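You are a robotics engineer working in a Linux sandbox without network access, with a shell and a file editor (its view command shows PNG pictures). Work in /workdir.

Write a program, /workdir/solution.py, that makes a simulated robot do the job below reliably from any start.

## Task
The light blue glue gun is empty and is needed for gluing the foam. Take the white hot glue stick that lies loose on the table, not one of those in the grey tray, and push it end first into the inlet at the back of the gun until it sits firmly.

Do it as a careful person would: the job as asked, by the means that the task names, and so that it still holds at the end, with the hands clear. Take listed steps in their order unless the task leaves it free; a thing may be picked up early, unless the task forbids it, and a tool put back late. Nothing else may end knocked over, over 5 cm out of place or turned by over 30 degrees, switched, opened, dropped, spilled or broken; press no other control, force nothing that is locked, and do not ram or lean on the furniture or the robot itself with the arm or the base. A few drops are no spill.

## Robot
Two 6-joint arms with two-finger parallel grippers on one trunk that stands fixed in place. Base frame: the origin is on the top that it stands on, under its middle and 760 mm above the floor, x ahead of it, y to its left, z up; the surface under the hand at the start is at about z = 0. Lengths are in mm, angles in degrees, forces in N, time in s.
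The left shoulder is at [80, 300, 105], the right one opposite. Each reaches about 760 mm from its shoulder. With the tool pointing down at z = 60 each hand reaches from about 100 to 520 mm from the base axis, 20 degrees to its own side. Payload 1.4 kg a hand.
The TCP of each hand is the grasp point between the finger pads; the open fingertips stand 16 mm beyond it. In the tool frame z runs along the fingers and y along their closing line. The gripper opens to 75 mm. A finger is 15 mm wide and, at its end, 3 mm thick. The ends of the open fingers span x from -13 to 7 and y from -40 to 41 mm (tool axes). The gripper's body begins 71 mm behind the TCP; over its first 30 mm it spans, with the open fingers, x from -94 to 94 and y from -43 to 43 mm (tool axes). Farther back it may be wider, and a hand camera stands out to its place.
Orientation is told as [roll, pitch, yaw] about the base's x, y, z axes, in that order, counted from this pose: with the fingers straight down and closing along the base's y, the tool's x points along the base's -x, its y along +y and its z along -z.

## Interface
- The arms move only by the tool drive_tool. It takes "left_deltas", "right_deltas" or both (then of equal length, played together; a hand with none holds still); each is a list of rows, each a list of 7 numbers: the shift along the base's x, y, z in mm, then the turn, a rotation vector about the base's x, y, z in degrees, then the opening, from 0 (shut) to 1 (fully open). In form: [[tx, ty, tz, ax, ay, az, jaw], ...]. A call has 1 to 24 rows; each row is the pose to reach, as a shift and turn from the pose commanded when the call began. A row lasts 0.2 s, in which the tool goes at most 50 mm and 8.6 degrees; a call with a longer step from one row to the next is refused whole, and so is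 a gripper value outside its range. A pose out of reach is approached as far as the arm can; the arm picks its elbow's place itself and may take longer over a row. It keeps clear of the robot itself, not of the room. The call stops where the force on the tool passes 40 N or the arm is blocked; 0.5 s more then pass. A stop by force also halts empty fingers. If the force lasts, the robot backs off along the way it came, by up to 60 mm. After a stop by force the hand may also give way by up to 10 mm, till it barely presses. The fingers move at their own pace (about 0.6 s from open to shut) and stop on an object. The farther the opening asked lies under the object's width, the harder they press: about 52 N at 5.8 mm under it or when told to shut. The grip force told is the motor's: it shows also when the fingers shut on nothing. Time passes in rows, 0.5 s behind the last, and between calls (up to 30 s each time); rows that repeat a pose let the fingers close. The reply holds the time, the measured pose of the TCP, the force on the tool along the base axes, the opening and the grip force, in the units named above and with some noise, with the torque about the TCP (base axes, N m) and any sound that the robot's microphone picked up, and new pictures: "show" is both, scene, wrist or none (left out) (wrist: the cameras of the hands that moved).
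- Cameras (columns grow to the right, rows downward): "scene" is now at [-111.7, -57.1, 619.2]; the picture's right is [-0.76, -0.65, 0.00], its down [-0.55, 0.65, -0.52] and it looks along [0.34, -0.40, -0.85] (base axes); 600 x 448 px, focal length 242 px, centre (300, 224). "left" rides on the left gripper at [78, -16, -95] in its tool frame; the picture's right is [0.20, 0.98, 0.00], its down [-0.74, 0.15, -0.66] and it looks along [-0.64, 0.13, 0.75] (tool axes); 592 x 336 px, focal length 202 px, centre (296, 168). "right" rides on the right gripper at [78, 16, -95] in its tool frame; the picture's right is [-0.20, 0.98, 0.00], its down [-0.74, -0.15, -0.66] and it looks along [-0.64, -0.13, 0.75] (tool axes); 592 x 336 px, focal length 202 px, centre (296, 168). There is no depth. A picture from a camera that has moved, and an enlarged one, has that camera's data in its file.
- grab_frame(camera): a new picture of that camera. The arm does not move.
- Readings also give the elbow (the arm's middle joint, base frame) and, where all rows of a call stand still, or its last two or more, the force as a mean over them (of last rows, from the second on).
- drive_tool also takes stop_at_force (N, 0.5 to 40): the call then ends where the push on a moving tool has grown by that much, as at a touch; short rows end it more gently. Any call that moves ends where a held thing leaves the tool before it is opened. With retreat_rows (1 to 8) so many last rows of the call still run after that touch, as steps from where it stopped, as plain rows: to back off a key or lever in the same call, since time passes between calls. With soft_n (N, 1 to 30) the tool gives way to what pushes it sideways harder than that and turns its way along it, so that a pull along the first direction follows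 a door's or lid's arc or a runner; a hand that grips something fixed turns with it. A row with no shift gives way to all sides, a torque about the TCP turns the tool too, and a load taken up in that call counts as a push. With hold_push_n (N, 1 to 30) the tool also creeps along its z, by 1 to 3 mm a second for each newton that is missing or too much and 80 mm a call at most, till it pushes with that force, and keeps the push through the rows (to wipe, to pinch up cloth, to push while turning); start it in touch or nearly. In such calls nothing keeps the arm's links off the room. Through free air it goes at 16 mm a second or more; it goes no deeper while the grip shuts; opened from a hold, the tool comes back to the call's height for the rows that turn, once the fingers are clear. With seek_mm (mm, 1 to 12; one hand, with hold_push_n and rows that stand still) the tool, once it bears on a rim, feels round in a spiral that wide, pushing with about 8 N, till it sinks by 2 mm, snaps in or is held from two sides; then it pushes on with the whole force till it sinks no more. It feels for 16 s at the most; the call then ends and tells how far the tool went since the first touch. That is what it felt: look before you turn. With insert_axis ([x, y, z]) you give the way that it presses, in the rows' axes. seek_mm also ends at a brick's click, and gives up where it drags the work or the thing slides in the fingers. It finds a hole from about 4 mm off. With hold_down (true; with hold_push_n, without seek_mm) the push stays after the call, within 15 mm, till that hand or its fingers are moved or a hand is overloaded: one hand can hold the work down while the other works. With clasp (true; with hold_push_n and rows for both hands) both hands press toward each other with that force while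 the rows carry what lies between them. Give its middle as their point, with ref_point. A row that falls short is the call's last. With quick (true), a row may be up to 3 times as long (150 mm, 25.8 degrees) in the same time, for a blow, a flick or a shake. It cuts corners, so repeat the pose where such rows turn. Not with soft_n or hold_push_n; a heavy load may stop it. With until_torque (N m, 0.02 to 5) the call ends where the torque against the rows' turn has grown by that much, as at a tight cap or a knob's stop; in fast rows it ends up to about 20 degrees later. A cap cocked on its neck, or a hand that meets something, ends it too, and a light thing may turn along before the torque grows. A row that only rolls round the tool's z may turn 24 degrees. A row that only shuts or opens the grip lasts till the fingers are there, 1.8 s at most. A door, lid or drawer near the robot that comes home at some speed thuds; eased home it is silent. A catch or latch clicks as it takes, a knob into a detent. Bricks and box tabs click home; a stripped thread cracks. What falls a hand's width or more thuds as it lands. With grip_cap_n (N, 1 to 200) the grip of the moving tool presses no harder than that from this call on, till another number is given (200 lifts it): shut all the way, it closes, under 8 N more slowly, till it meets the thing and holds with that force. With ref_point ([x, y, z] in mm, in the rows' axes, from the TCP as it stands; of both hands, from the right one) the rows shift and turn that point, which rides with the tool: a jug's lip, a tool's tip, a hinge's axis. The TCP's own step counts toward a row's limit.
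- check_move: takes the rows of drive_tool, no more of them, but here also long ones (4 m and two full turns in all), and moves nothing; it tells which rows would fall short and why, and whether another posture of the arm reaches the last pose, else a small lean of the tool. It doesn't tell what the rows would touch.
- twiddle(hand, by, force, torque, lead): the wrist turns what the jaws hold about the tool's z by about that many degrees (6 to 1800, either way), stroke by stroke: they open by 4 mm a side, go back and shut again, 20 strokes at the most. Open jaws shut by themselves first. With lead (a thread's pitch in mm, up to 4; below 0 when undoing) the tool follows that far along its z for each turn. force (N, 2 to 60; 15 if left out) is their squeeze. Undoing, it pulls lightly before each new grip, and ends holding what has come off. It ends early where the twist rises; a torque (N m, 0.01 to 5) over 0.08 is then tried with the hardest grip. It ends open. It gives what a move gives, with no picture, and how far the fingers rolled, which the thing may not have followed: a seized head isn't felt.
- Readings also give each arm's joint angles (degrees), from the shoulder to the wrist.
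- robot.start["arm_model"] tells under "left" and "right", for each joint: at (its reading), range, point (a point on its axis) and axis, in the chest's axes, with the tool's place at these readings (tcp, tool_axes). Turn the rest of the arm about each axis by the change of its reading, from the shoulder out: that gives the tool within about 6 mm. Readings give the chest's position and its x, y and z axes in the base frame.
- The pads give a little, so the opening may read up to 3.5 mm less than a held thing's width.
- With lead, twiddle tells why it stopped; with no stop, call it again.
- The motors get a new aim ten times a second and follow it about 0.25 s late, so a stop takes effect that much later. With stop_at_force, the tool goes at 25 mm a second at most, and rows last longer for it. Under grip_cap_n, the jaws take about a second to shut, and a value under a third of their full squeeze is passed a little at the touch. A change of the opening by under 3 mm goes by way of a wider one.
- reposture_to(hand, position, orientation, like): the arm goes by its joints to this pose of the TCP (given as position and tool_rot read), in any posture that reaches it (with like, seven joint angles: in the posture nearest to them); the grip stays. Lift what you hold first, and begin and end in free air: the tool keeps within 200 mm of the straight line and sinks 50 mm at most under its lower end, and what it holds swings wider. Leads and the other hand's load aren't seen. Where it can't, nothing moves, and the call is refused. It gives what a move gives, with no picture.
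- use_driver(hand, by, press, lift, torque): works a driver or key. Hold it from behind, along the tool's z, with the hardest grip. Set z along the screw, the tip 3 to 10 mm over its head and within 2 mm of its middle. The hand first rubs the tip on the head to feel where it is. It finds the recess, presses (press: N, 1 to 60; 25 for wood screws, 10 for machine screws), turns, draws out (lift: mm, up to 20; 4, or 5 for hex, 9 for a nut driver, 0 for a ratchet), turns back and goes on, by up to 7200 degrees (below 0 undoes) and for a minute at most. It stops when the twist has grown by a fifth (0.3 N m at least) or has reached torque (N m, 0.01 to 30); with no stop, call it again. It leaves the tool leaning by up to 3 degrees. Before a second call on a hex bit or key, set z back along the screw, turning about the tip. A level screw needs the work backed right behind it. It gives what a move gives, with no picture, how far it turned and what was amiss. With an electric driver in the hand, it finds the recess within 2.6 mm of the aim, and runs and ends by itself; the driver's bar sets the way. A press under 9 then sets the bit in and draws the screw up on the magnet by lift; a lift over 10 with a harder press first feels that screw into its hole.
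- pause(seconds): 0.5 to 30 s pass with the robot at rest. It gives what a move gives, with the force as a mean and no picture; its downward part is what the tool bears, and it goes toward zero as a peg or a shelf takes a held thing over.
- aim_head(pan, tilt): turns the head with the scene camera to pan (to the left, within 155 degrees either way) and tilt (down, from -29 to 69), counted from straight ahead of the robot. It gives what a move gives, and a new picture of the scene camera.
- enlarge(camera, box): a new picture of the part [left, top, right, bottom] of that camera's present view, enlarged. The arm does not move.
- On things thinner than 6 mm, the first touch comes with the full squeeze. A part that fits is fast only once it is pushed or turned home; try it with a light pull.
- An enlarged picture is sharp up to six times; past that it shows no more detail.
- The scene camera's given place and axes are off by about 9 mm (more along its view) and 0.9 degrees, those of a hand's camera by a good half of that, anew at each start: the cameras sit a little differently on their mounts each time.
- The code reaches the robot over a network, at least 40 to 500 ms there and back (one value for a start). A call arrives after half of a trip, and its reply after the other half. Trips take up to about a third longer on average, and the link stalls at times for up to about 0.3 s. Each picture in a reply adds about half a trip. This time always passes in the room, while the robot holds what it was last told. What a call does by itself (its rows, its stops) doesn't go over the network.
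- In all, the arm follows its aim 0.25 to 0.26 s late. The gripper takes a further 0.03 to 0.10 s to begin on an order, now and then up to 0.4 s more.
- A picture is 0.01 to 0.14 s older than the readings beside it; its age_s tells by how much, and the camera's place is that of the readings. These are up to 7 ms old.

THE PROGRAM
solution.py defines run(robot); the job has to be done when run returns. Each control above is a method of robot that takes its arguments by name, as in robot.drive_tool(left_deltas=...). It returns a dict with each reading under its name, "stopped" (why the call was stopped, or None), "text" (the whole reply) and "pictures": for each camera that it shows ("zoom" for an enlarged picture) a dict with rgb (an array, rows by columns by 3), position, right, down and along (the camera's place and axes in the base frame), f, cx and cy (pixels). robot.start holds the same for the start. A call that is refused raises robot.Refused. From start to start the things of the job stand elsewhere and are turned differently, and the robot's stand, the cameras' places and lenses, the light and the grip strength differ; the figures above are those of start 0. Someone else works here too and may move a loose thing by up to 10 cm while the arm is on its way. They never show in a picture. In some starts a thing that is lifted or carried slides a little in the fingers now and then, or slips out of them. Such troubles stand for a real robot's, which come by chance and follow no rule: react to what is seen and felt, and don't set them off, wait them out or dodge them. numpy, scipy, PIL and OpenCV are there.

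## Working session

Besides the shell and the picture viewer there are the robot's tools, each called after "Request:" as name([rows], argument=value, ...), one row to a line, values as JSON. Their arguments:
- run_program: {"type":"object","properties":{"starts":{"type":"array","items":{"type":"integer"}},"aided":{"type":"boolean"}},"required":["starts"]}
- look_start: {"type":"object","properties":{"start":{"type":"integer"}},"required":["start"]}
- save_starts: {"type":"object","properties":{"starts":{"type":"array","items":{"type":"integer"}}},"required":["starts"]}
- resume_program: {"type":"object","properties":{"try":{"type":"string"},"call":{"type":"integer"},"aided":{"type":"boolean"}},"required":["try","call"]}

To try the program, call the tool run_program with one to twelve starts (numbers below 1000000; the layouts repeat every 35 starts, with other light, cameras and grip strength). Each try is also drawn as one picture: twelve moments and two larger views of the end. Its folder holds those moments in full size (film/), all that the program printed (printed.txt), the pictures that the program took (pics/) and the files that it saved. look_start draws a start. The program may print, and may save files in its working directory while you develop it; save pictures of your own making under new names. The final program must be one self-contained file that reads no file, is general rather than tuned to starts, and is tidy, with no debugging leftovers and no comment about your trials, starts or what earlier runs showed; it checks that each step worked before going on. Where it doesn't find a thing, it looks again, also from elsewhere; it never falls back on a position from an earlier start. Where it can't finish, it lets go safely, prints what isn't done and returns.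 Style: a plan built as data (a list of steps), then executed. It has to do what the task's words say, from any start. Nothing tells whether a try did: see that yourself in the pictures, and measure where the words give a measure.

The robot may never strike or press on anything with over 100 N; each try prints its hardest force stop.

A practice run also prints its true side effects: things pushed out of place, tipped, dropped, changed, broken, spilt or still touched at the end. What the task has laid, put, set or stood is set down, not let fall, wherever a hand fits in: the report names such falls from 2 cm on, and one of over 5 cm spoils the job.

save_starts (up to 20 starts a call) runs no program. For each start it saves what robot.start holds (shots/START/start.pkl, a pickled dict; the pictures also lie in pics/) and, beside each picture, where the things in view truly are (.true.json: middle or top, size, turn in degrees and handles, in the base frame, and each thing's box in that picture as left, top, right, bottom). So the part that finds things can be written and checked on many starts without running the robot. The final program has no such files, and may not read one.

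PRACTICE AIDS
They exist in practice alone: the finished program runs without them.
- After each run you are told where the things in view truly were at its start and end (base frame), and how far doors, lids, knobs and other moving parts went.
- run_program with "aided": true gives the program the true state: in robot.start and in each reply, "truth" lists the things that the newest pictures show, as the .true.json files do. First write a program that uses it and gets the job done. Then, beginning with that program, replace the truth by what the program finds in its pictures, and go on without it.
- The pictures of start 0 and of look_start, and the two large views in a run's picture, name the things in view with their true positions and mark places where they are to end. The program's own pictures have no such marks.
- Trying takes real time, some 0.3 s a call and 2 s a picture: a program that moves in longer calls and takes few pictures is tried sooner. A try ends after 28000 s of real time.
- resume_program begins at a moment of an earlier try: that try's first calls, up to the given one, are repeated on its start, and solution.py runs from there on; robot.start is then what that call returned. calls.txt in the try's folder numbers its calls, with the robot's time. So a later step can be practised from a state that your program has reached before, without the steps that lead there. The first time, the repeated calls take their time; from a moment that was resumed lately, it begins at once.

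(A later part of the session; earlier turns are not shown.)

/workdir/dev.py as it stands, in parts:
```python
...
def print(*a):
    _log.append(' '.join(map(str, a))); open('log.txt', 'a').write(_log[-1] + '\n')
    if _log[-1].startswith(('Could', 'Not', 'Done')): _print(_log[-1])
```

Request:
run_program(starts=[1001,1002,1003,1004,1005,1006,1007,1008,1009,1010,1011,1012])

```text
start 1001: the program ran to its end; ended at 157 s after 140 calls; force stops 0; side effects: none; picture: runs/042_start1001/film.png
truly, at the start (base frame, mm): glue gun inlet top [247.0, -63.0, 69.0], turned -62.0 degrees; bamboo board middle [361.0, 234.0, 8.0], turned -97.0 degrees; glue gun cord middle [346.0, -356.0, 6.0]; card fence middle [300.0, 250.0, 16.0], turned -126.0 degrees; felt pen middle [301.0, 187.0, 21.0], turned -37.0 degrees; foam crumb middle [545.0, 348.0, 3.0], turned -25.0 degrees; pen cap middle [540.0, -217.0, 10.0], turned 179.0 degrees; hot glue stick middle [430.0, -135.0, 7.0], turned -5.0 degrees; hot glue stick middle [446.0, -137.0, 7.0], turned -4.0 degrees; glue stick tray middle [455.0, -135.0, 8.0], turned -94.0 degrees; hot glue stick middle [462.0, -135.0, 7.0], turned -3.0 degrees; hot glue stick middle [478.0, -137.0, 7.0], turned -5.0 degrees; long foam slab middle [565.0, 220.0, 11.0], turned -96.0 degrees; glue gun plug middle [558.0, -420.0, 45.0], turned -90.0 degrees; pen cap middle [570.0, -221.0, 10.0], turned 180.0 degrees; craft chick middle [581.0, 386.0, 38.0], turned -104.0 degrees
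truly, at the end (base frame, mm): hot glue stick middle [249.0, -104.0, 97.0], turned 153.0 degrees; glue gun inlet top [247.0, -62.0, 69.0], turned -62.0 degrees; card fence middle [300.0, 250.0, 16.0], turned -126.0 degrees; felt pen middle [301.0, 187.0, 21.0], turned -37.0 degrees; bamboo board middle [361.0, 234.0, 8.0], turned -97.0 degrees; glue gun middle [248.0, -81.0, 53.0], turned 91.0 degrees; glue gun cord middle [346.0, -355.0, 6.0]; pen cap middle [254.0, 124.0, 22.0], turned -37.0 degrees
truly, parts that move: glue gun trigger turns from 0 (shut) to 24 (open) degrees: -0 at the start, -0 to -0 on the way, -0 at the end; wire stand turns from 0 (shut) to 125 (open) degrees: -0 at the start, -0 to 0.1 on the way, -0 at the end
Done: the stick sits firmly in the gun.

start 1002: the program ran to its end; ended at 196 s after 142 calls; force stops 0; side effects: none; picture: runs/042_start1002/film.png
truly, at the start (base frame, mm): hot glue stick middle [287.0, -378.0, 6.0], turned -164.0 degrees; glue gun inlet top [264.0, -191.0, 70.0], turned 29.0 degrees; bamboo board middle [361.0, 284.0, 8.0], turned -97.0 degrees; glue gun cord middle [365.0, -325.0, 6.0]; card fence middle [300.0, 300.0, 16.0], turned -126.0 degrees; felt pen middle [301.0, 237.0, 21.0], turned -37.0 degrees; glue gun middle [283.0, -191.0, 54.0], turned 178.0 degrees; long foam slab middle [565.0, 270.0, 11.0], turned -96.0 degrees; glue gun plug middle [558.0, -370.0, 45.0], turned -90.0 degrees; foam crumb middle [508.0, 152.0, 3.0], turned -75.0 degrees; pen cap middle [254.0, 174.0, 22.0], turned -37.0 degrees; pen cap middle [540.0, -167.0, 10.0], turned 179.0 degrees; wire stand middle [220.0, -186.0, 10.0], turned to -0.0 degrees (shut 0.0, open 125.0); pen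 cap middle [570.0, -171.0, 10.0], turned 180.0 degrees; hot glue stick middle [430.0, -85.0, 7.0], turned -5.0 degrees; hot glue stick middle [446.0, -87.0, 7.0], turned -4.0 degrees
truly, at the end (base frame, mm): hot glue stick middle [303.0, -195.0, 98.0], turned 30.0 degrees; glue gun inlet top [262.0, -192.0, 70.0], turned 29.0 degrees; glue gun middle [281.0, -191.0, 54.0], turned 178.0 degrees; card fence middle [300.0, 300.0, 16.0], turned -126.0 degrees; felt pen middle [301.0, 237.0, 21.0], turned -37.0 degrees; pen cap middle [254.0, 174.0, 22.0], turned -37.0 degrees; glue gun trigger middle [273.0, -190.0, 30.0], turned to -0.0 degrees (shut 0.0, open 24.0); bamboo board middle [361.0, 284.0, 8.0], turned -97.0 degrees; wire stand middle [217.0, -187.0, 10.0], turned to -0.0 degrees (shut 0.0, open 125.0); glue gun cord middle [365.0, -325.0, 6.0]
truly, parts that move: wire stand turns from 0 (shut) to 125 (open) degrees: -0 at the start, -0 to -0 on the way, -0 at the end; glue gun trigger turns from 0 (shut) to 24 (open) degrees: -0 at the start, -0 to -0 on the way, -0 at the end; socket switch turns from -11 (shut) to 11 (open) degrees: -11 at the start, -11 to -11 on the way, -11 at the end
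Done: the stick sits firmly in the gun.

start 1003: the program ran to its end; ended at 189 s after 161 calls; force stops 0; side effects: none; picture: runs/042_start1003/film.png
truly, at the start (base frame, mm): hot glue stick middle [348.0, -387.0, 4.0], turned -71.0 degrees; glue gun inlet top [325.0, -197.0, 69.0], turned 30.0 degrees; bamboo board middle [361.0, 284.0, 8.0], turned -97.0 degrees; glue gun cord middle [378.0, -318.0, 7.0]; glue gun middle [343.0, -196.0, 53.0], turned -177.0 degrees; card fence middle [300.0, 300.0, 16.0], turned -126.0 degrees; felt pen middle [301.0, 237.0, 21.0], turned -37.0 degrees; glue gun trigger middle [335.0, -196.0, 29.0], turned to -0.0 degrees (shut 0.0, open 24.0); long foam slab middle [565.0, 270.0, 11.0], turned -96.0 degrees; glue gun plug middle [558.0, -370.0, 45.0], turned -90.0 degrees; foam crumb middle [545.0, 398.0, 3.0], turned -25.0 degrees; foam crumb middle [508.0, 152.0, 3.0], turned -75.0 degrees; pen cap middle [254.0, 174.0, 22.0], turned -37.0 degrees; pen cap middle [540.0, -167.0, 10.0], turned 179.0 degrees; pen cap middle [570.0, -171.0, 10.0], turned 180.0 degrees; craft chick middle [581.0, 436.0, 38.0], turned -104.0 degrees
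truly, at the end (base frame, mm): hot glue stick middle [363.0, -195.0, 97.0], turned -13.0 degrees; glue gun inlet top [322.0, -198.0, 69.0], turned 32.0 degrees; card fence middle [300.0, 300.0, 16.0], turned -126.0 degrees; felt pen middle [301.0, 237.0, 21.0], turned -37.0 degrees; pen cap middle [254.0, 174.0, 22.0], turned -37.0 degrees; glue gun middle [340.0, -197.0, 53.0], turned -176.0 degrees; bamboo board middle [361.0, 284.0, 8.0], turned -97.0 degrees; glue gun trigger middle [332.0, -198.0, 29.0], turned to -0.0 degrees (shut 0.0, open 24.0); wire stand middle [277.0, -202.0, 9.0], turned to -0.0 degrees (shut 0.0, open 125.0)
truly, parts that move: glue gun trigger turns from 0 (shut) to 24 (open) degrees: -0 at the start, -0 to -0 on the way, -0 at the end; socket switch turns from -11 (shut) to 11 (open) degrees: -11 at the start, -11 to -11 on the way, -11 at the end; wire stand turns from 0 (shut) to 125 (open) degrees: -0 at the start, -0 to -0 on the way, -0 at the end
Done: the stick sits firmly in the gun.

start 1004: the program ran to its end; ended at 207 s after 198 calls; force stops 0; side effects: none; picture: runs/042_start1004/film.png
truly, at the start (base frame, mm): glue gun inlet top [352.0, -122.0, 69.0], turned -82.0 degrees; glue gun cord middle [350.0, -292.0, 6.0]; bamboo board middle [361.0, 334.0, 8.0], turned -97.0 degrees; felt pen middle [301.0, 287.0, 21.0], turned -37.0 degrees; card fence middle [300.0, 350.0, 16.0], turned -126.0 degrees; glue gun middle [345.0, -140.0, 53.0], turned 71.0 degrees; glue gun plug middle [558.0, -320.0, 45.0], turned -90.0 degrees; foam crumb middle [508.0, 202.0, 3.0], turned -75.0 degrees; pen cap middle [254.0, 224.0, 22.0], turned -37.0 degrees; glue gun trigger middle [348.0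, -132.0, 29.0], turned to -0.0 degrees (shut 0.0, open 24.0); long foam slab middle [565.0, 320.0, 11.0], turned -96.0 degrees; card offcut middle [438.0, 95.0, 0.0], turned -70.0 degrees; small foam block middle [538.0, 135.0, 11.0], turned -81.0 degrees; card offcut middle [410.0, 86.0, 0.0], turned 0.0 degrees; wire stand middle [366.0, -80.0, 9.0], turned to -0.0 degrees (shut 0.0, open 125.0); socket switch middle [637.0, -320.0, 38.0], turned to -11.0 degrees (shut -11.0, open 11.0)
truly, at the end (base frame, mm): hot glue stick middle [338.0, -157.0, 97.0], turned 96.0 degrees; glue gun inlet top [353.0, -118.0, 69.0], turned -83.0 degrees; glue gun middle [347.0, -135.0, 53.0], turned 70.0 degrees; felt pen middle [301.0, 287.0, 21.0], turned -37.0 degrees; pen cap middle [254.0, 224.0, 22.0], turned -37.0 degrees; card fence middle [300.0, 350.0, 16.0], turned -126.0 degrees; glue gun cord middle [350.0, -291.0, 6.0]; glue gun trigger middle [349.0, -128.0, 29.0], turned to -0.0 degrees (shut 0.0, open 24.0); bamboo board middle [361.0, 334.0, 8.0], turned -97.0 degrees
truly, parts that move: glue gun trigger turns from 0 (shut) to 24 (open) degrees: -0 at the start, -0 to -0 on the way, -0 at the end; wire stand turns from 0 (shut) to 125 (open) degrees: -0 at the start, -0 to -0 on the way, -0 at the end; socket switch turns from -11 (shut) to 11 (open) degrees: -11 at the start, -11 to -11 on the way, -11 at the end
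Could not put its tip into the inlet: the gun is not where it was.
Done: the stick sits firmly in the gun.

start 1005: the program ran to its end; ended at 181 s after 135 calls; force stops 0; side effects: none; picture: runs/042_start1005/film.png
truly, at the start (base frame, mm): hot glue stick middle [348.0, -376.0, 5.0], turned -127.0 degrees; glue gun inlet top [342.0, -184.0, 69.0], turned 25.0 degrees; glue gun cord middle [380.0, -279.0, 7.0]; bamboo board middle [361.0, 334.0, 8.0], turned -97.0 degrees; glue gun middle [360.0, -184.0, 53.0], turned 178.0 degrees; felt pen middle [301.0, 287.0, 21.0], turned -37.0 degrees; glue gun trigger middle [352.0, -184.0, 29.0], turned to -0.0 degrees (shut 0.0, open 24.0); card fence middle [300.0, 350.0, 16.0], turned -126.0 degrees; glue gun plug middle [558.0, -320.0, 45.0], turned -90.0 degrees; foam crumb middle [508.0, 202.0, 3.0], turned -75.0 degrees; pen cap middle [254.0, 224.0, 22.0], turned -37.0 degrees; long foam slab middle [565.0, 320.0, 11.0], turned -96.0 degrees; card offcut middle [438.0, 95.0, 0.0], turned -70.0 degrees; small foam block middle [538.0, 135.0, 11.0], turned -81.0 degrees; card offcut middle [410.0, 86.0, 0.0], turned 0.0 degrees; socket switch middle [637.0, -320.0, 38.0], turned to -11.0 degrees (shut -11.0, open 11.0)
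truly, at the end (base frame, mm): hot glue stick middle [381.0, -183.0, 97.0], turned -100.0 degrees; glue gun inlet top [340.0, -182.0, 69.0], turned 26.0 degrees; glue gun middle [358.0, -182.0, 53.0], turned 179.0 degrees; glue gun trigger middle [350.0, -182.0, 29.0], turned to -0.0 degrees (shut 0.0, open 24.0); felt pen middle [301.0, 287.0, 21.0], turned -37.0 degrees; pen cap middle [254.0, 224.0, 22.0], turned -37.0 degrees; wire stand middle [295.0, -180.0, 9.0], turned to -0.0 degrees (shut 0.0, open 125.0); glue gun cord middle [380.0, -279.0, 7.0]; card fence middle [300.0, 350.0, 16.0], turned -126.0 degrees
truly, parts that move: glue gun trigger turns from 0 (shut) to 24 (open) degrees: -0 at the start, -0 to -0 on the way, -0 at the end; socket switch turns from -11 (shut) to 11 (open) degrees: -11 at the start, -11 to -11 on the way, -11 at the end; wire stand turns from 0 (shut) to 125 (open) degrees: -0 at the start, -0 to -0 on the way, -0 at the end
Done: the stick sits firmly in the gun.

start 1006: the program ran to its end; ended at 179 s after 128 calls; force stops 0; side effects: none; picture: runs/042_start1006/film.png
truly, at the start (base frame, mm): hot glue stick middle [240.0, -391.0, 3.0], turned -178.0 degrees; glue gun inlet top [227.0, -201.0, 69.0], turned 30.0 degrees; bamboo board middle [361.0, 284.0, 8.0], turned -97.0 degrees; card fence middle [300.0, 300.0, 16.0], turned -126.0 degrees; felt pen middle [301.0, 237.0, 21.0], turned -37.0 degrees; long foam slab middle [565.0, 270.0, 11.0], turned -96.0 degrees; foam crumb middle [545.0, 398.0, 3.0], turned -25.0 degrees; pen cap middle [254.0, 174.0, 22.0], turned -37.0 degrees; foam crumb middle [508.0, 152.0, 3.0], turned -75.0 degrees; craft chick middle [581.0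, 436.0, 38.0], turned -104.0 degrees; small foam block middle [538.0, 85.0, 11.0], turned -81.0 degrees; card offcut middle [438.0, 45.0, 0.0], turned -70.0 degrees; foam egg middle [552.0, 515.0, 27.0], turned -160.0 degrees; card offcut middle [410.0, 36.0, 0.0], turned 0.0 degrees; foam wing middle [660.0, 346.0, 5.0], turned -110.0 degrees; foam wing middle [667.0, 311.0, 5.0], turned 75.0 degrees
truly, at the end (base frame, mm): hot glue stick middle [267.0, -196.0, 97.0], turned 84.0 degrees; glue gun inlet top [226.0, -198.0, 69.0], turned 30.0 degrees; glue gun middle [245.0, -198.0, 53.0], turned -178.0 degrees; glue gun trigger middle [237.0, -198.0, 29.0], turned to -0.0 degrees (shut 0.0, open 24.0); card fence middle [300.0, 300.0, 16.0], turned -126.0 degrees; felt pen middle [301.0, 237.0, 21.0], turned -37.0 degrees; pen cap middle [254.0, 174.0, 22.0], turned -37.0 degrees; glue gun cord middle [359.0, -329.0, 6.0]; wire stand middle [182.0, -200.0, 9.0], turned to -0.0 degrees (shut 0.0, open 125.0); bamboo board middle [361.0, 284.0, 8.0], turned -97.0 degrees
truly, parts that move: glue gun trigger turns from 0 (shut) to 24 (open) degrees: -0 at the start, -0 to -0 on the way, -0 at the end; wire stand turns from 0 (shut) to 125 (open) degrees: -0 at the start, -0 to -0 on the way, -0 at the end; socket switch turns from -11 (shut) to 11 (open) degrees: -11 at the start, -11 to -11 on the way, -11 at the end
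Done: the stick sits firmly in the gun.

start 1007: the program ran to its end; ended at 279 s after 219 calls; force stops 0; side effects: none; picture: runs/042_start1007/film.png
truly, at the start (base frame, mm): hot glue stick middle [450.0, -241.0, 4.0], turned -73.0 degrees; glue gun inlet top [304.0, -118.0, 69.0], turned 73.0 degrees; bamboo board middle [361.0, 334.0, 8.0], turned -97.0 degrees; glue gun cord middle [378.0, -236.0, 6.0]; felt pen middle [301.0, 287.0, 21.0], turned -37.0 degrees; card fence middle [300.0, 350.0, 16.0], turned -126.0 degrees; glue gun plug middle [558.0, -320.0, 45.0], turned -90.0 degrees; foam crumb middle [508.0, 202.0, 3.0], turned -75.0 degrees; pen cap middle [254.0, 224.0, 22.0], turned -37.0 degrees; long foam slab middle [565.0, 320.0, 11.0], turned -96.0 degrees; glue gun middle [317.0, -104.0, 53.0], turned -134.0 degrees; card offcut middle [438.0, 95.0, 0.0], turned -70.0 degrees; small foam block middle [538.0, 135.0, 11.0], turned -81.0 degrees; card offcut middle [410.0, 86.0, 0.0], turned 0.0 degrees; socket switch middle [637.0, -320.0, 38.0], turned to -11.0 degrees (shut -11.0, open 11.0); pen cap middle [540.0, -117.0, 10.0], turned 179.0 degrees
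truly, at the end (base frame, mm): hot glue stick middle [334.0, -94.0, 98.0], turned -73.0 degrees; glue gun inlet top [306.0, -124.0, 69.0], turned 73.0 degrees; felt pen middle [301.0, 287.0, 21.0], turned -37.0 degrees; pen cap middle [254.0, 224.0, 22.0], turned -37.0 degrees; card fence middle [300.0, 350.0, 16.0], turned -126.0 degrees; glue gun middle [319.0, -111.0, 53.0], turned -134.0 degrees; bamboo board middle [361.0, 334.0, 8.0], turned -97.0 degrees; glue gun trigger middle [313.0, -117.0, 29.0], turned to -0.0 degrees (shut 0.0, open 24.0); glue gun cord middle [379.0, -238.0, 6.0]; wire stand middle [275.0, -156.0, 9.0], turned to -0.0 degrees (shut 0.0, open 125.0)
truly, parts that move: socket switch turns from -11 (shut) to 11 (open) degrees: -11 at the start, -11 to -11 on the way, -11 at the end; glue gun trigger turns from 0 (shut) to 24 (open) degrees: -0 at the start, -0 to -0 on the way, -0 at the end; wire stand turns from 0 (shut) to 125 (open) degrees: -0 at the start, -0 to -0 on the way, -0 at the end
Could not check that it sits firmly: it is not seen at its full depth.
Done: the stick sits firmly in the gun.

start 1008: the program ran to its end; ended at 212 s after 144 calls; force stops 0; side effects: none; picture: runs/042_start1008/film.png
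truly, at the start (base frame, mm): hot glue stick middle [479.0, -211.0, 4.0], turned -90.0 degrees; glue gun inlet top [288.0, -201.0, 69.0], turned 110.0 degrees; bamboo board middle [361.0, 284.0, 8.0], turned -97.0 degrees; glue gun cord middle [344.0, -285.0, 6.0]; card fence middle [300.0, 300.0, 16.0], turned -126.0 degrees; felt pen middle [301.0, 237.0, 21.0], turned -37.0 degrees; glue gun middle [290.0, -183.0, 53.0], turned -97.0 degrees; glue gun trigger middle [289.0, -190.0, 29.0], turned to -0.0 degrees (shut 0.0, open 24.0); glue gun plug middle [558.0, -370.0, 45.0], turned -90.0 degrees; long foam slab middle [565.0, 270.0, 11.0], turned -96.0 degrees; foam crumb middle [545.0, 398.0, 3.0], turned -25.0 degrees; foam crumb middle [508.0, 152.0, 3.0], turned -75.0 degrees; pen cap middle [254.0, 174.0, 22.0], turned -37.0 degrees; pen cap middle [540.0, -167.0, 10.0], turned 179.0 degrees; pen cap middle [570.0, -171.0, 10.0], turned 180.0 degrees; hot glue stick middle [430.0, -85.0, 7.0], turned -5.0 degrees
truly, at the end (base frame, mm): hot glue stick middle [295.0, -162.0, 97.0], turned -16.0 degrees; glue gun inlet top [290.0, -203.0, 69.0], turned 110.0 degrees; glue gun middle [293.0, -185.0, 53.0], turned -98.0 degrees; glue gun trigger middle [292.0, -192.0, 29.0], turned to -0.0 degrees (shut 0.0, open 24.0); card fence middle [300.0, 300.0, 16.0], turned -126.0 degrees; felt pen middle [301.0, 237.0, 21.0], turned -37.0 degrees; wire stand middle [284.0, -247.0, 9.0], turned to -0.0 degrees (shut 0.0, open 125.0); glue gun cord middle [344.0, -285.0, 6.0]; pen cap middle [254.0, 174.0, 22.0], turned -37.0 degrees; bamboo board middle [361.0, 284.0, 8.0], turned -97.0 degrees
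truly, parts that move: glue gun trigger turns from 0 (shut) to 24 (open) degrees: -0 at the start, -0 to -0 on the way, -0 at the end; wire stand turns from 0 (shut) to 125 (open) degrees: -0 at the start, -0 to -0 on the way, -0 at the end
Done: the stick sits firmly in the gun.

start 1009: the program ran to its end; ended at 187 s after 132 calls; force stops 0; side effects: none; picture: runs/042_start1009/film.png
truly, at the start (base frame, mm): glue gun inlet top [288.0, -170.0, 69.0], turned -95.0 degrees; bamboo board middle [311.0, 284.0, 8.0], turned -97.0 degrees; glue gun plug middle [508.0, -370.0, 45.0], turned -90.0 degrees; glue gun cord middle [297.0, -345.0, 6.0]; long foam slab middle [515.0, 270.0, 11.0], turned -96.0 degrees; glue gun middle [278.0, -185.0, 53.0], turned 58.0 degrees; card fence middle [250.0, 300.0, 16.0], turned -126.0 degrees; glue gun trigger middle [282.0, -179.0, 29.0], turned to -0.0 degrees (shut 0.0, open 24.0); pen cap middle [490.0, -167.0, 10.0], turned 179.0 degrees; felt pen middle [251.0, 237.0, 21.0], turned -37.0 degrees; foam crumb middle [458.0, 152.0, 3.0], turned -75.0 degrees; pen cap middle [520.0, -171.0, 10.0], turned 180.0 degrees; socket switch middle [587.0, -370.0, 38.0], turned to -11.0 degrees (shut -11.0, open 11.0); pen cap middle [550.0, -167.0, 10.0], turned -180.0 degrees; hot glue stick middle [396.0, -87.0, 7.0], turned -4.0 degrees; hot glue stick middle [428.0, -87.0, 7.0], turned -5.0 degrees
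truly, at the end (base frame, mm): hot glue stick middle [267.0, -207.0, 97.0], turned 59.0 degrees; glue gun inlet top [290.0, -172.0, 69.0], turned -96.0 degrees; glue gun middle [279.0, -187.0, 53.0], turned 57.0 degrees; glue gun trigger middle [284.0, -181.0, 29.0], turned to -0.0 degrees (shut 0.0, open 24.0); glue gun cord middle [297.0, -345.0, 6.0]; card fence middle [250.0, 300.0, 16.0], turned -126.0 degrees; felt pen middle [251.0, 237.0, 21.0], turned -37.0 degrees; bamboo board middle [311.0, 284.0, 8.0], turned -97.0 degrees; pen cap middle [204.0, 174.0, 22.0], turned -37.0 degrees; wire stand middle [314.0, -135.0, 9.0], turned to 0.0 degrees (shut 0.0, open 125.0)
truly, parts that move: glue gun trigger turns from 0 (shut) to 24 (open) degrees: -0 at the start, -0 to -0 on the way, -0 at the end; socket switch turns from -11 (shut) to 11 (open) degrees: -11 at the start, -11 to -11 on the way, -11 at the end; wire stand turns from 0 (shut) to 125 (open) degrees: -0 at the start, -0 to -0 on the way, 0 at the end
Done: the stick sits firmly in the gun.

start 1010: the program ran to its end; ended at 239 s after 148 calls; force stops 0; side effects: none; picture: runs/042_start1010/film.png
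truly, at the start (base frame, mm): hot glue stick middle [472.0, -252.0, 4.0], turned -118.0 degrees; glue gun inlet top [281.0, -257.0, 69.0], turned 115.0 degrees; bamboo board middle [361.0, 284.0, 8.0], turned -97.0 degrees; glue gun cord middle [345.0, -312.0, 7.0]; card fence middle [300.0, 300.0, 16.0], turned -126.0 degrees; glue gun middle [281.0, -239.0, 53.0], turned -93.0 degrees; felt pen middle [301.0, 237.0, 21.0], turned -37.0 degrees; glue gun trigger middle [281.0, -247.0, 29.0], turned to -0.0 degrees (shut 0.0, open 24.0); glue gun plug middle [558.0, -370.0, 45.0], turned -90.0 degrees; long foam slab middle [565.0, 270.0, 11.0], turned -96.0 degrees; foam crumb middle [508.0, 152.0, 3.0], turned -75.0 degrees; pen cap middle [254.0, 174.0, 22.0], turned -37.0 degrees; pen cap middle [540.0, -167.0, 10.0], turned 179.0 degrees; pen cap middle [570.0, -171.0, 10.0], turned 180.0 degrees; craft chick middle [581.0, 436.0, 38.0], turned -104.0 degrees; hot glue stick middle [430.0, -85.0, 7.0], turned -5.0 degrees
truly, at the end (base frame, mm): hot glue stick middle [290.0, -214.0, 98.0], turned -65.0 degrees; glue gun inlet top [287.0, -255.0, 69.0], turned 113.0 degrees; glue gun middle [288.0, -236.0, 53.0], turned -94.0 degrees; glue gun trigger middle [288.0, -244.0, 29.0], turned to -0.0 degrees (shut 0.0, open 24.0); card fence middle [300.0, 300.0, 16.0], turned -126.0 degrees; felt pen middle [301.0, 237.0, 21.0], turned -37.0 degrees; wire stand middle [284.0, -299.0, 9.0], turned to -0.0 degrees (shut 0.0, open 125.0); pen cap middle [254.0, 174.0, 22.0], turned -37.0 degrees; bamboo board middle [361.0, 284.0, 8.0], turned -97.0 degrees; glue gun cord middle [347.0, -311.0, 7.0]
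truly, parts that move: glue gun trigger turns from 0 (shut) to 24 (open) degrees: -0 at the start, -0 to -0 on the way, -0 at the end; wire stand turns from 0 (shut) to 125 (open) degrees: -0 at the start, -0 to -0 on the way, -0 at the end; socket switch turns from -11 (shut) to 11 (open) degrees: -11 at the start, -11 to -11 on the way, -11 at the end
Done: the stick sits firmly in the gun.

start 1011: the program ran to its end; ended at 152 s after 120 calls; force stops 0; side effects: none; picture: runs/042_start1011/film.png
truly, at the start (base frame, mm): glue gun inlet top [252.0, -67.0, 69.0], turned -59.0 degrees; bamboo board middle [361.0, 234.0, 8.0], turned -97.0 degrees; glue gun cord middle [349.0, -357.0, 6.0]; card fence middle [300.0, 250.0, 16.0], turned -126.0 degrees; felt pen middle [301.0, 187.0, 21.0], turned -37.0 degrees; pen cap middle [540.0, -217.0, 10.0], turned 179.0 degrees; foam crumb middle [545.0, 348.0, 3.0], turned -25.0 degrees; hot glue stick middle [430.0, -135.0, 7.0], turned -5.0 degrees; hot glue stick middle [446.0, -137.0, 7.0], turned -4.0 degrees; glue stick tray middle [455.0, -135.0, 8.0], turned -94.0 degrees; hot glue stick middle [462.0, -135.0, 7.0], turned -3.0 degrees; hot glue stick middle [478.0, -137.0, 7.0], turned -5.0 degrees; long foam slab middle [565.0, 220.0, 11.0], turned -96.0 degrees; glue gun plug middle [558.0, -420.0, 45.0], turned -90.0 degrees; pen cap middle [570.0, -221.0, 10.0], turned 180.0 degrees; craft chick middle [581.0, 386.0, 38.0], turned -104.0 degrees
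truly, at the end (base frame, mm): hot glue stick middle [254.0, -108.0, 97.0], turned 68.0 degrees; glue gun inlet top [251.0, -67.0, 69.0], turned -59.0 degrees; card fence middle [300.0, 250.0, 16.0], turned -126.0 degrees; felt pen middle [301.0, 187.0, 21.0], turned -37.0 degrees; glue gun middle [252.0, -85.0, 53.0], turned 94.0 degrees; glue gun cord middle [349.0, -357.0, 6.0]; bamboo board middle [361.0, 234.0, 8.0], turned -97.0 degrees
truly, parts that move: glue gun trigger turns from 0 (shut) to 24 (open) degrees: -0 at the start, -0 to -0 on the way, -0 at the end; wire stand turns from 0 (shut) to 125 (open) degrees: -0 at the start, -0 to -0 on the way, -0 at the end
Done: the stick sits firmly in the gun.

start 1012: the program ran to its end; ended at 181 s after 157 calls; force stops 0; side effects: none; picture: runs/042_start1012/film.png
truly, at the start (base frame, mm): hot glue stick middle [407.0, -203.0, 4.0], turned -62.0 degrees; glue gun inlet top [216.0, -218.0, 69.0], turned 118.0 degrees; glue gun plug middle [508.0, -320.0, 45.0], turned -90.0 degrees; bamboo board middle [311.0, 334.0, 8.0], turned -97.0 degrees; glue gun cord middle [293.0, -267.0, 7.0]; long foam slab middle [515.0, 320.0, 11.0], turned -96.0 degrees; foam crumb middle [458.0, 202.0, 3.0], turned -75.0 degrees; felt pen middle [251.0, 287.0, 21.0], turned -37.0 degrees; card fence middle [250.0, 350.0, 16.0], turned -126.0 degrees; socket switch middle [587.0, -320.0, 38.0], turned to -11.0 degrees (shut -11.0, open 11.0); foam crumb middle [495.0, 448.0, 3.0], turned -25.0 degrees; small foam block middle [488.0, 135.0, 11.0], turned -81.0 degrees; glue gun middle [216.0, -199.0, 53.0], turned -90.0 degrees; glue gun trigger middle [216.0, -207.0, 29.0], turned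 to -0.0 degrees (shut 0.0, open 24.0); pen cap middle [490.0, -117.0, 10.0], turned 179.0 degrees; pen cap middle [204.0, 224.0, 22.0], turned -37.0 degrees
truly, at the end (base frame, mm): hot glue stick middle [214.0, -178.0, 97.0], turned 172.0 degrees; glue gun inlet top [214.0, -219.0, 69.0], turned 117.0 degrees; glue gun middle [214.0, -201.0, 53.0], turned -90.0 degrees; glue gun trigger middle [214.0, -209.0, 29.0], turned to -0.0 degrees (shut 0.0, open 24.0); felt pen middle [251.0, 287.0, 21.0], turned -37.0 degrees; wire stand middle [214.0, -264.0, 9.0], turned to -0.0 degrees (shut 0.0, open 125.0); glue gun cord middle [293.0, -268.0, 7.0]; card fence middle [250.0, 350.0, 16.0], turned -126.0 degrees; pen cap middle [204.0, 224.0, 22.0], turned -37.0 degrees; bamboo board middle [311.0, 334.0, 8.0], turned -97.0 degrees
truly, parts that move: socket switch turns from -11 (shut) to 11 (open) degrees: -11 at the start, -11 to -11 on the way, -11 at the end; glue gun trigger turns from 0 (shut) to 24 (open) degrees: -0 at the start, -0 to -0 on the way, -0 at the end; wire stand turns from 0 (shut) to 125 (open) degrees: -0 at the start, -0 to -0 on the way, -0 at the end
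Done: the stick sits firmly in the gun.
```

```bash
cd /workdir && cp solution.py keep9/solution_042.py && cat > dd.py <<'EOF'
import sys,numpy as np
# lines: start  stick xyz  inlet xyz  inlet-at-start xyz
for l in sys.stdin:
    v=np.array(l.split(),float)
    if len(v): print(int(v[0]),'tip short of goal %.1f'%(np.linalg.norm(v[1:4]-v[4:7])-50),'gun moved %.0f'%np.linalg.norm(v[4:6]-v[7:9]))
EOF
python3 dd.py <<'EOF'
1001 249 -104 97 247 -62 69 247 -63
1002 303 -195 98 262 -192 70 264 -191
1003 363 -195 97 322 -198 69 325 -197
1004 338 -157 97 353 -118 69 352 -122
1005 381 -183 97 340 -182 69 342 -184
1006 267 -196 97 226 -198 69 227 -201
1007 334 -94 98 306 -124 69 304 -118
1008 295 -162 97 290 -203 69 288 -201
1009 267 -207 97 290 -172 69 288 -170
1010 290 -214 98 287 -255 69 281 -257
1011 254 -108 97 251 -67 69 252 -67
1012 214 -178 97 214 -219 69 216 -218
EOF
ls runs/042_start1007
```

```text
1001 tip short of goal 0.5 gun moved 1
1002 tip short of goal -0.3 gun moved 2
1003 tip short of goal -0.3 gun moved 3
1004 tip short of goal 0.3 gun moved 4
1005 tip short of goal -0.3 gun moved 3
1006 tip short of goal -0.3 gun moved 3
1007 tip short of goal 0.2 gun moved 6
1008 tip short of goal -0.1 gun moved 3
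1009 tip short of goal 0.4 gun moved 3
1010 tip short of goal 0.3 gun moved 6
1011 tip short of goal -0.3 gun moved 1
1012 tip short of goal -0.4 gun moved 2
calls.txt
film
film.png
pics
printed.txt
solution.py
```

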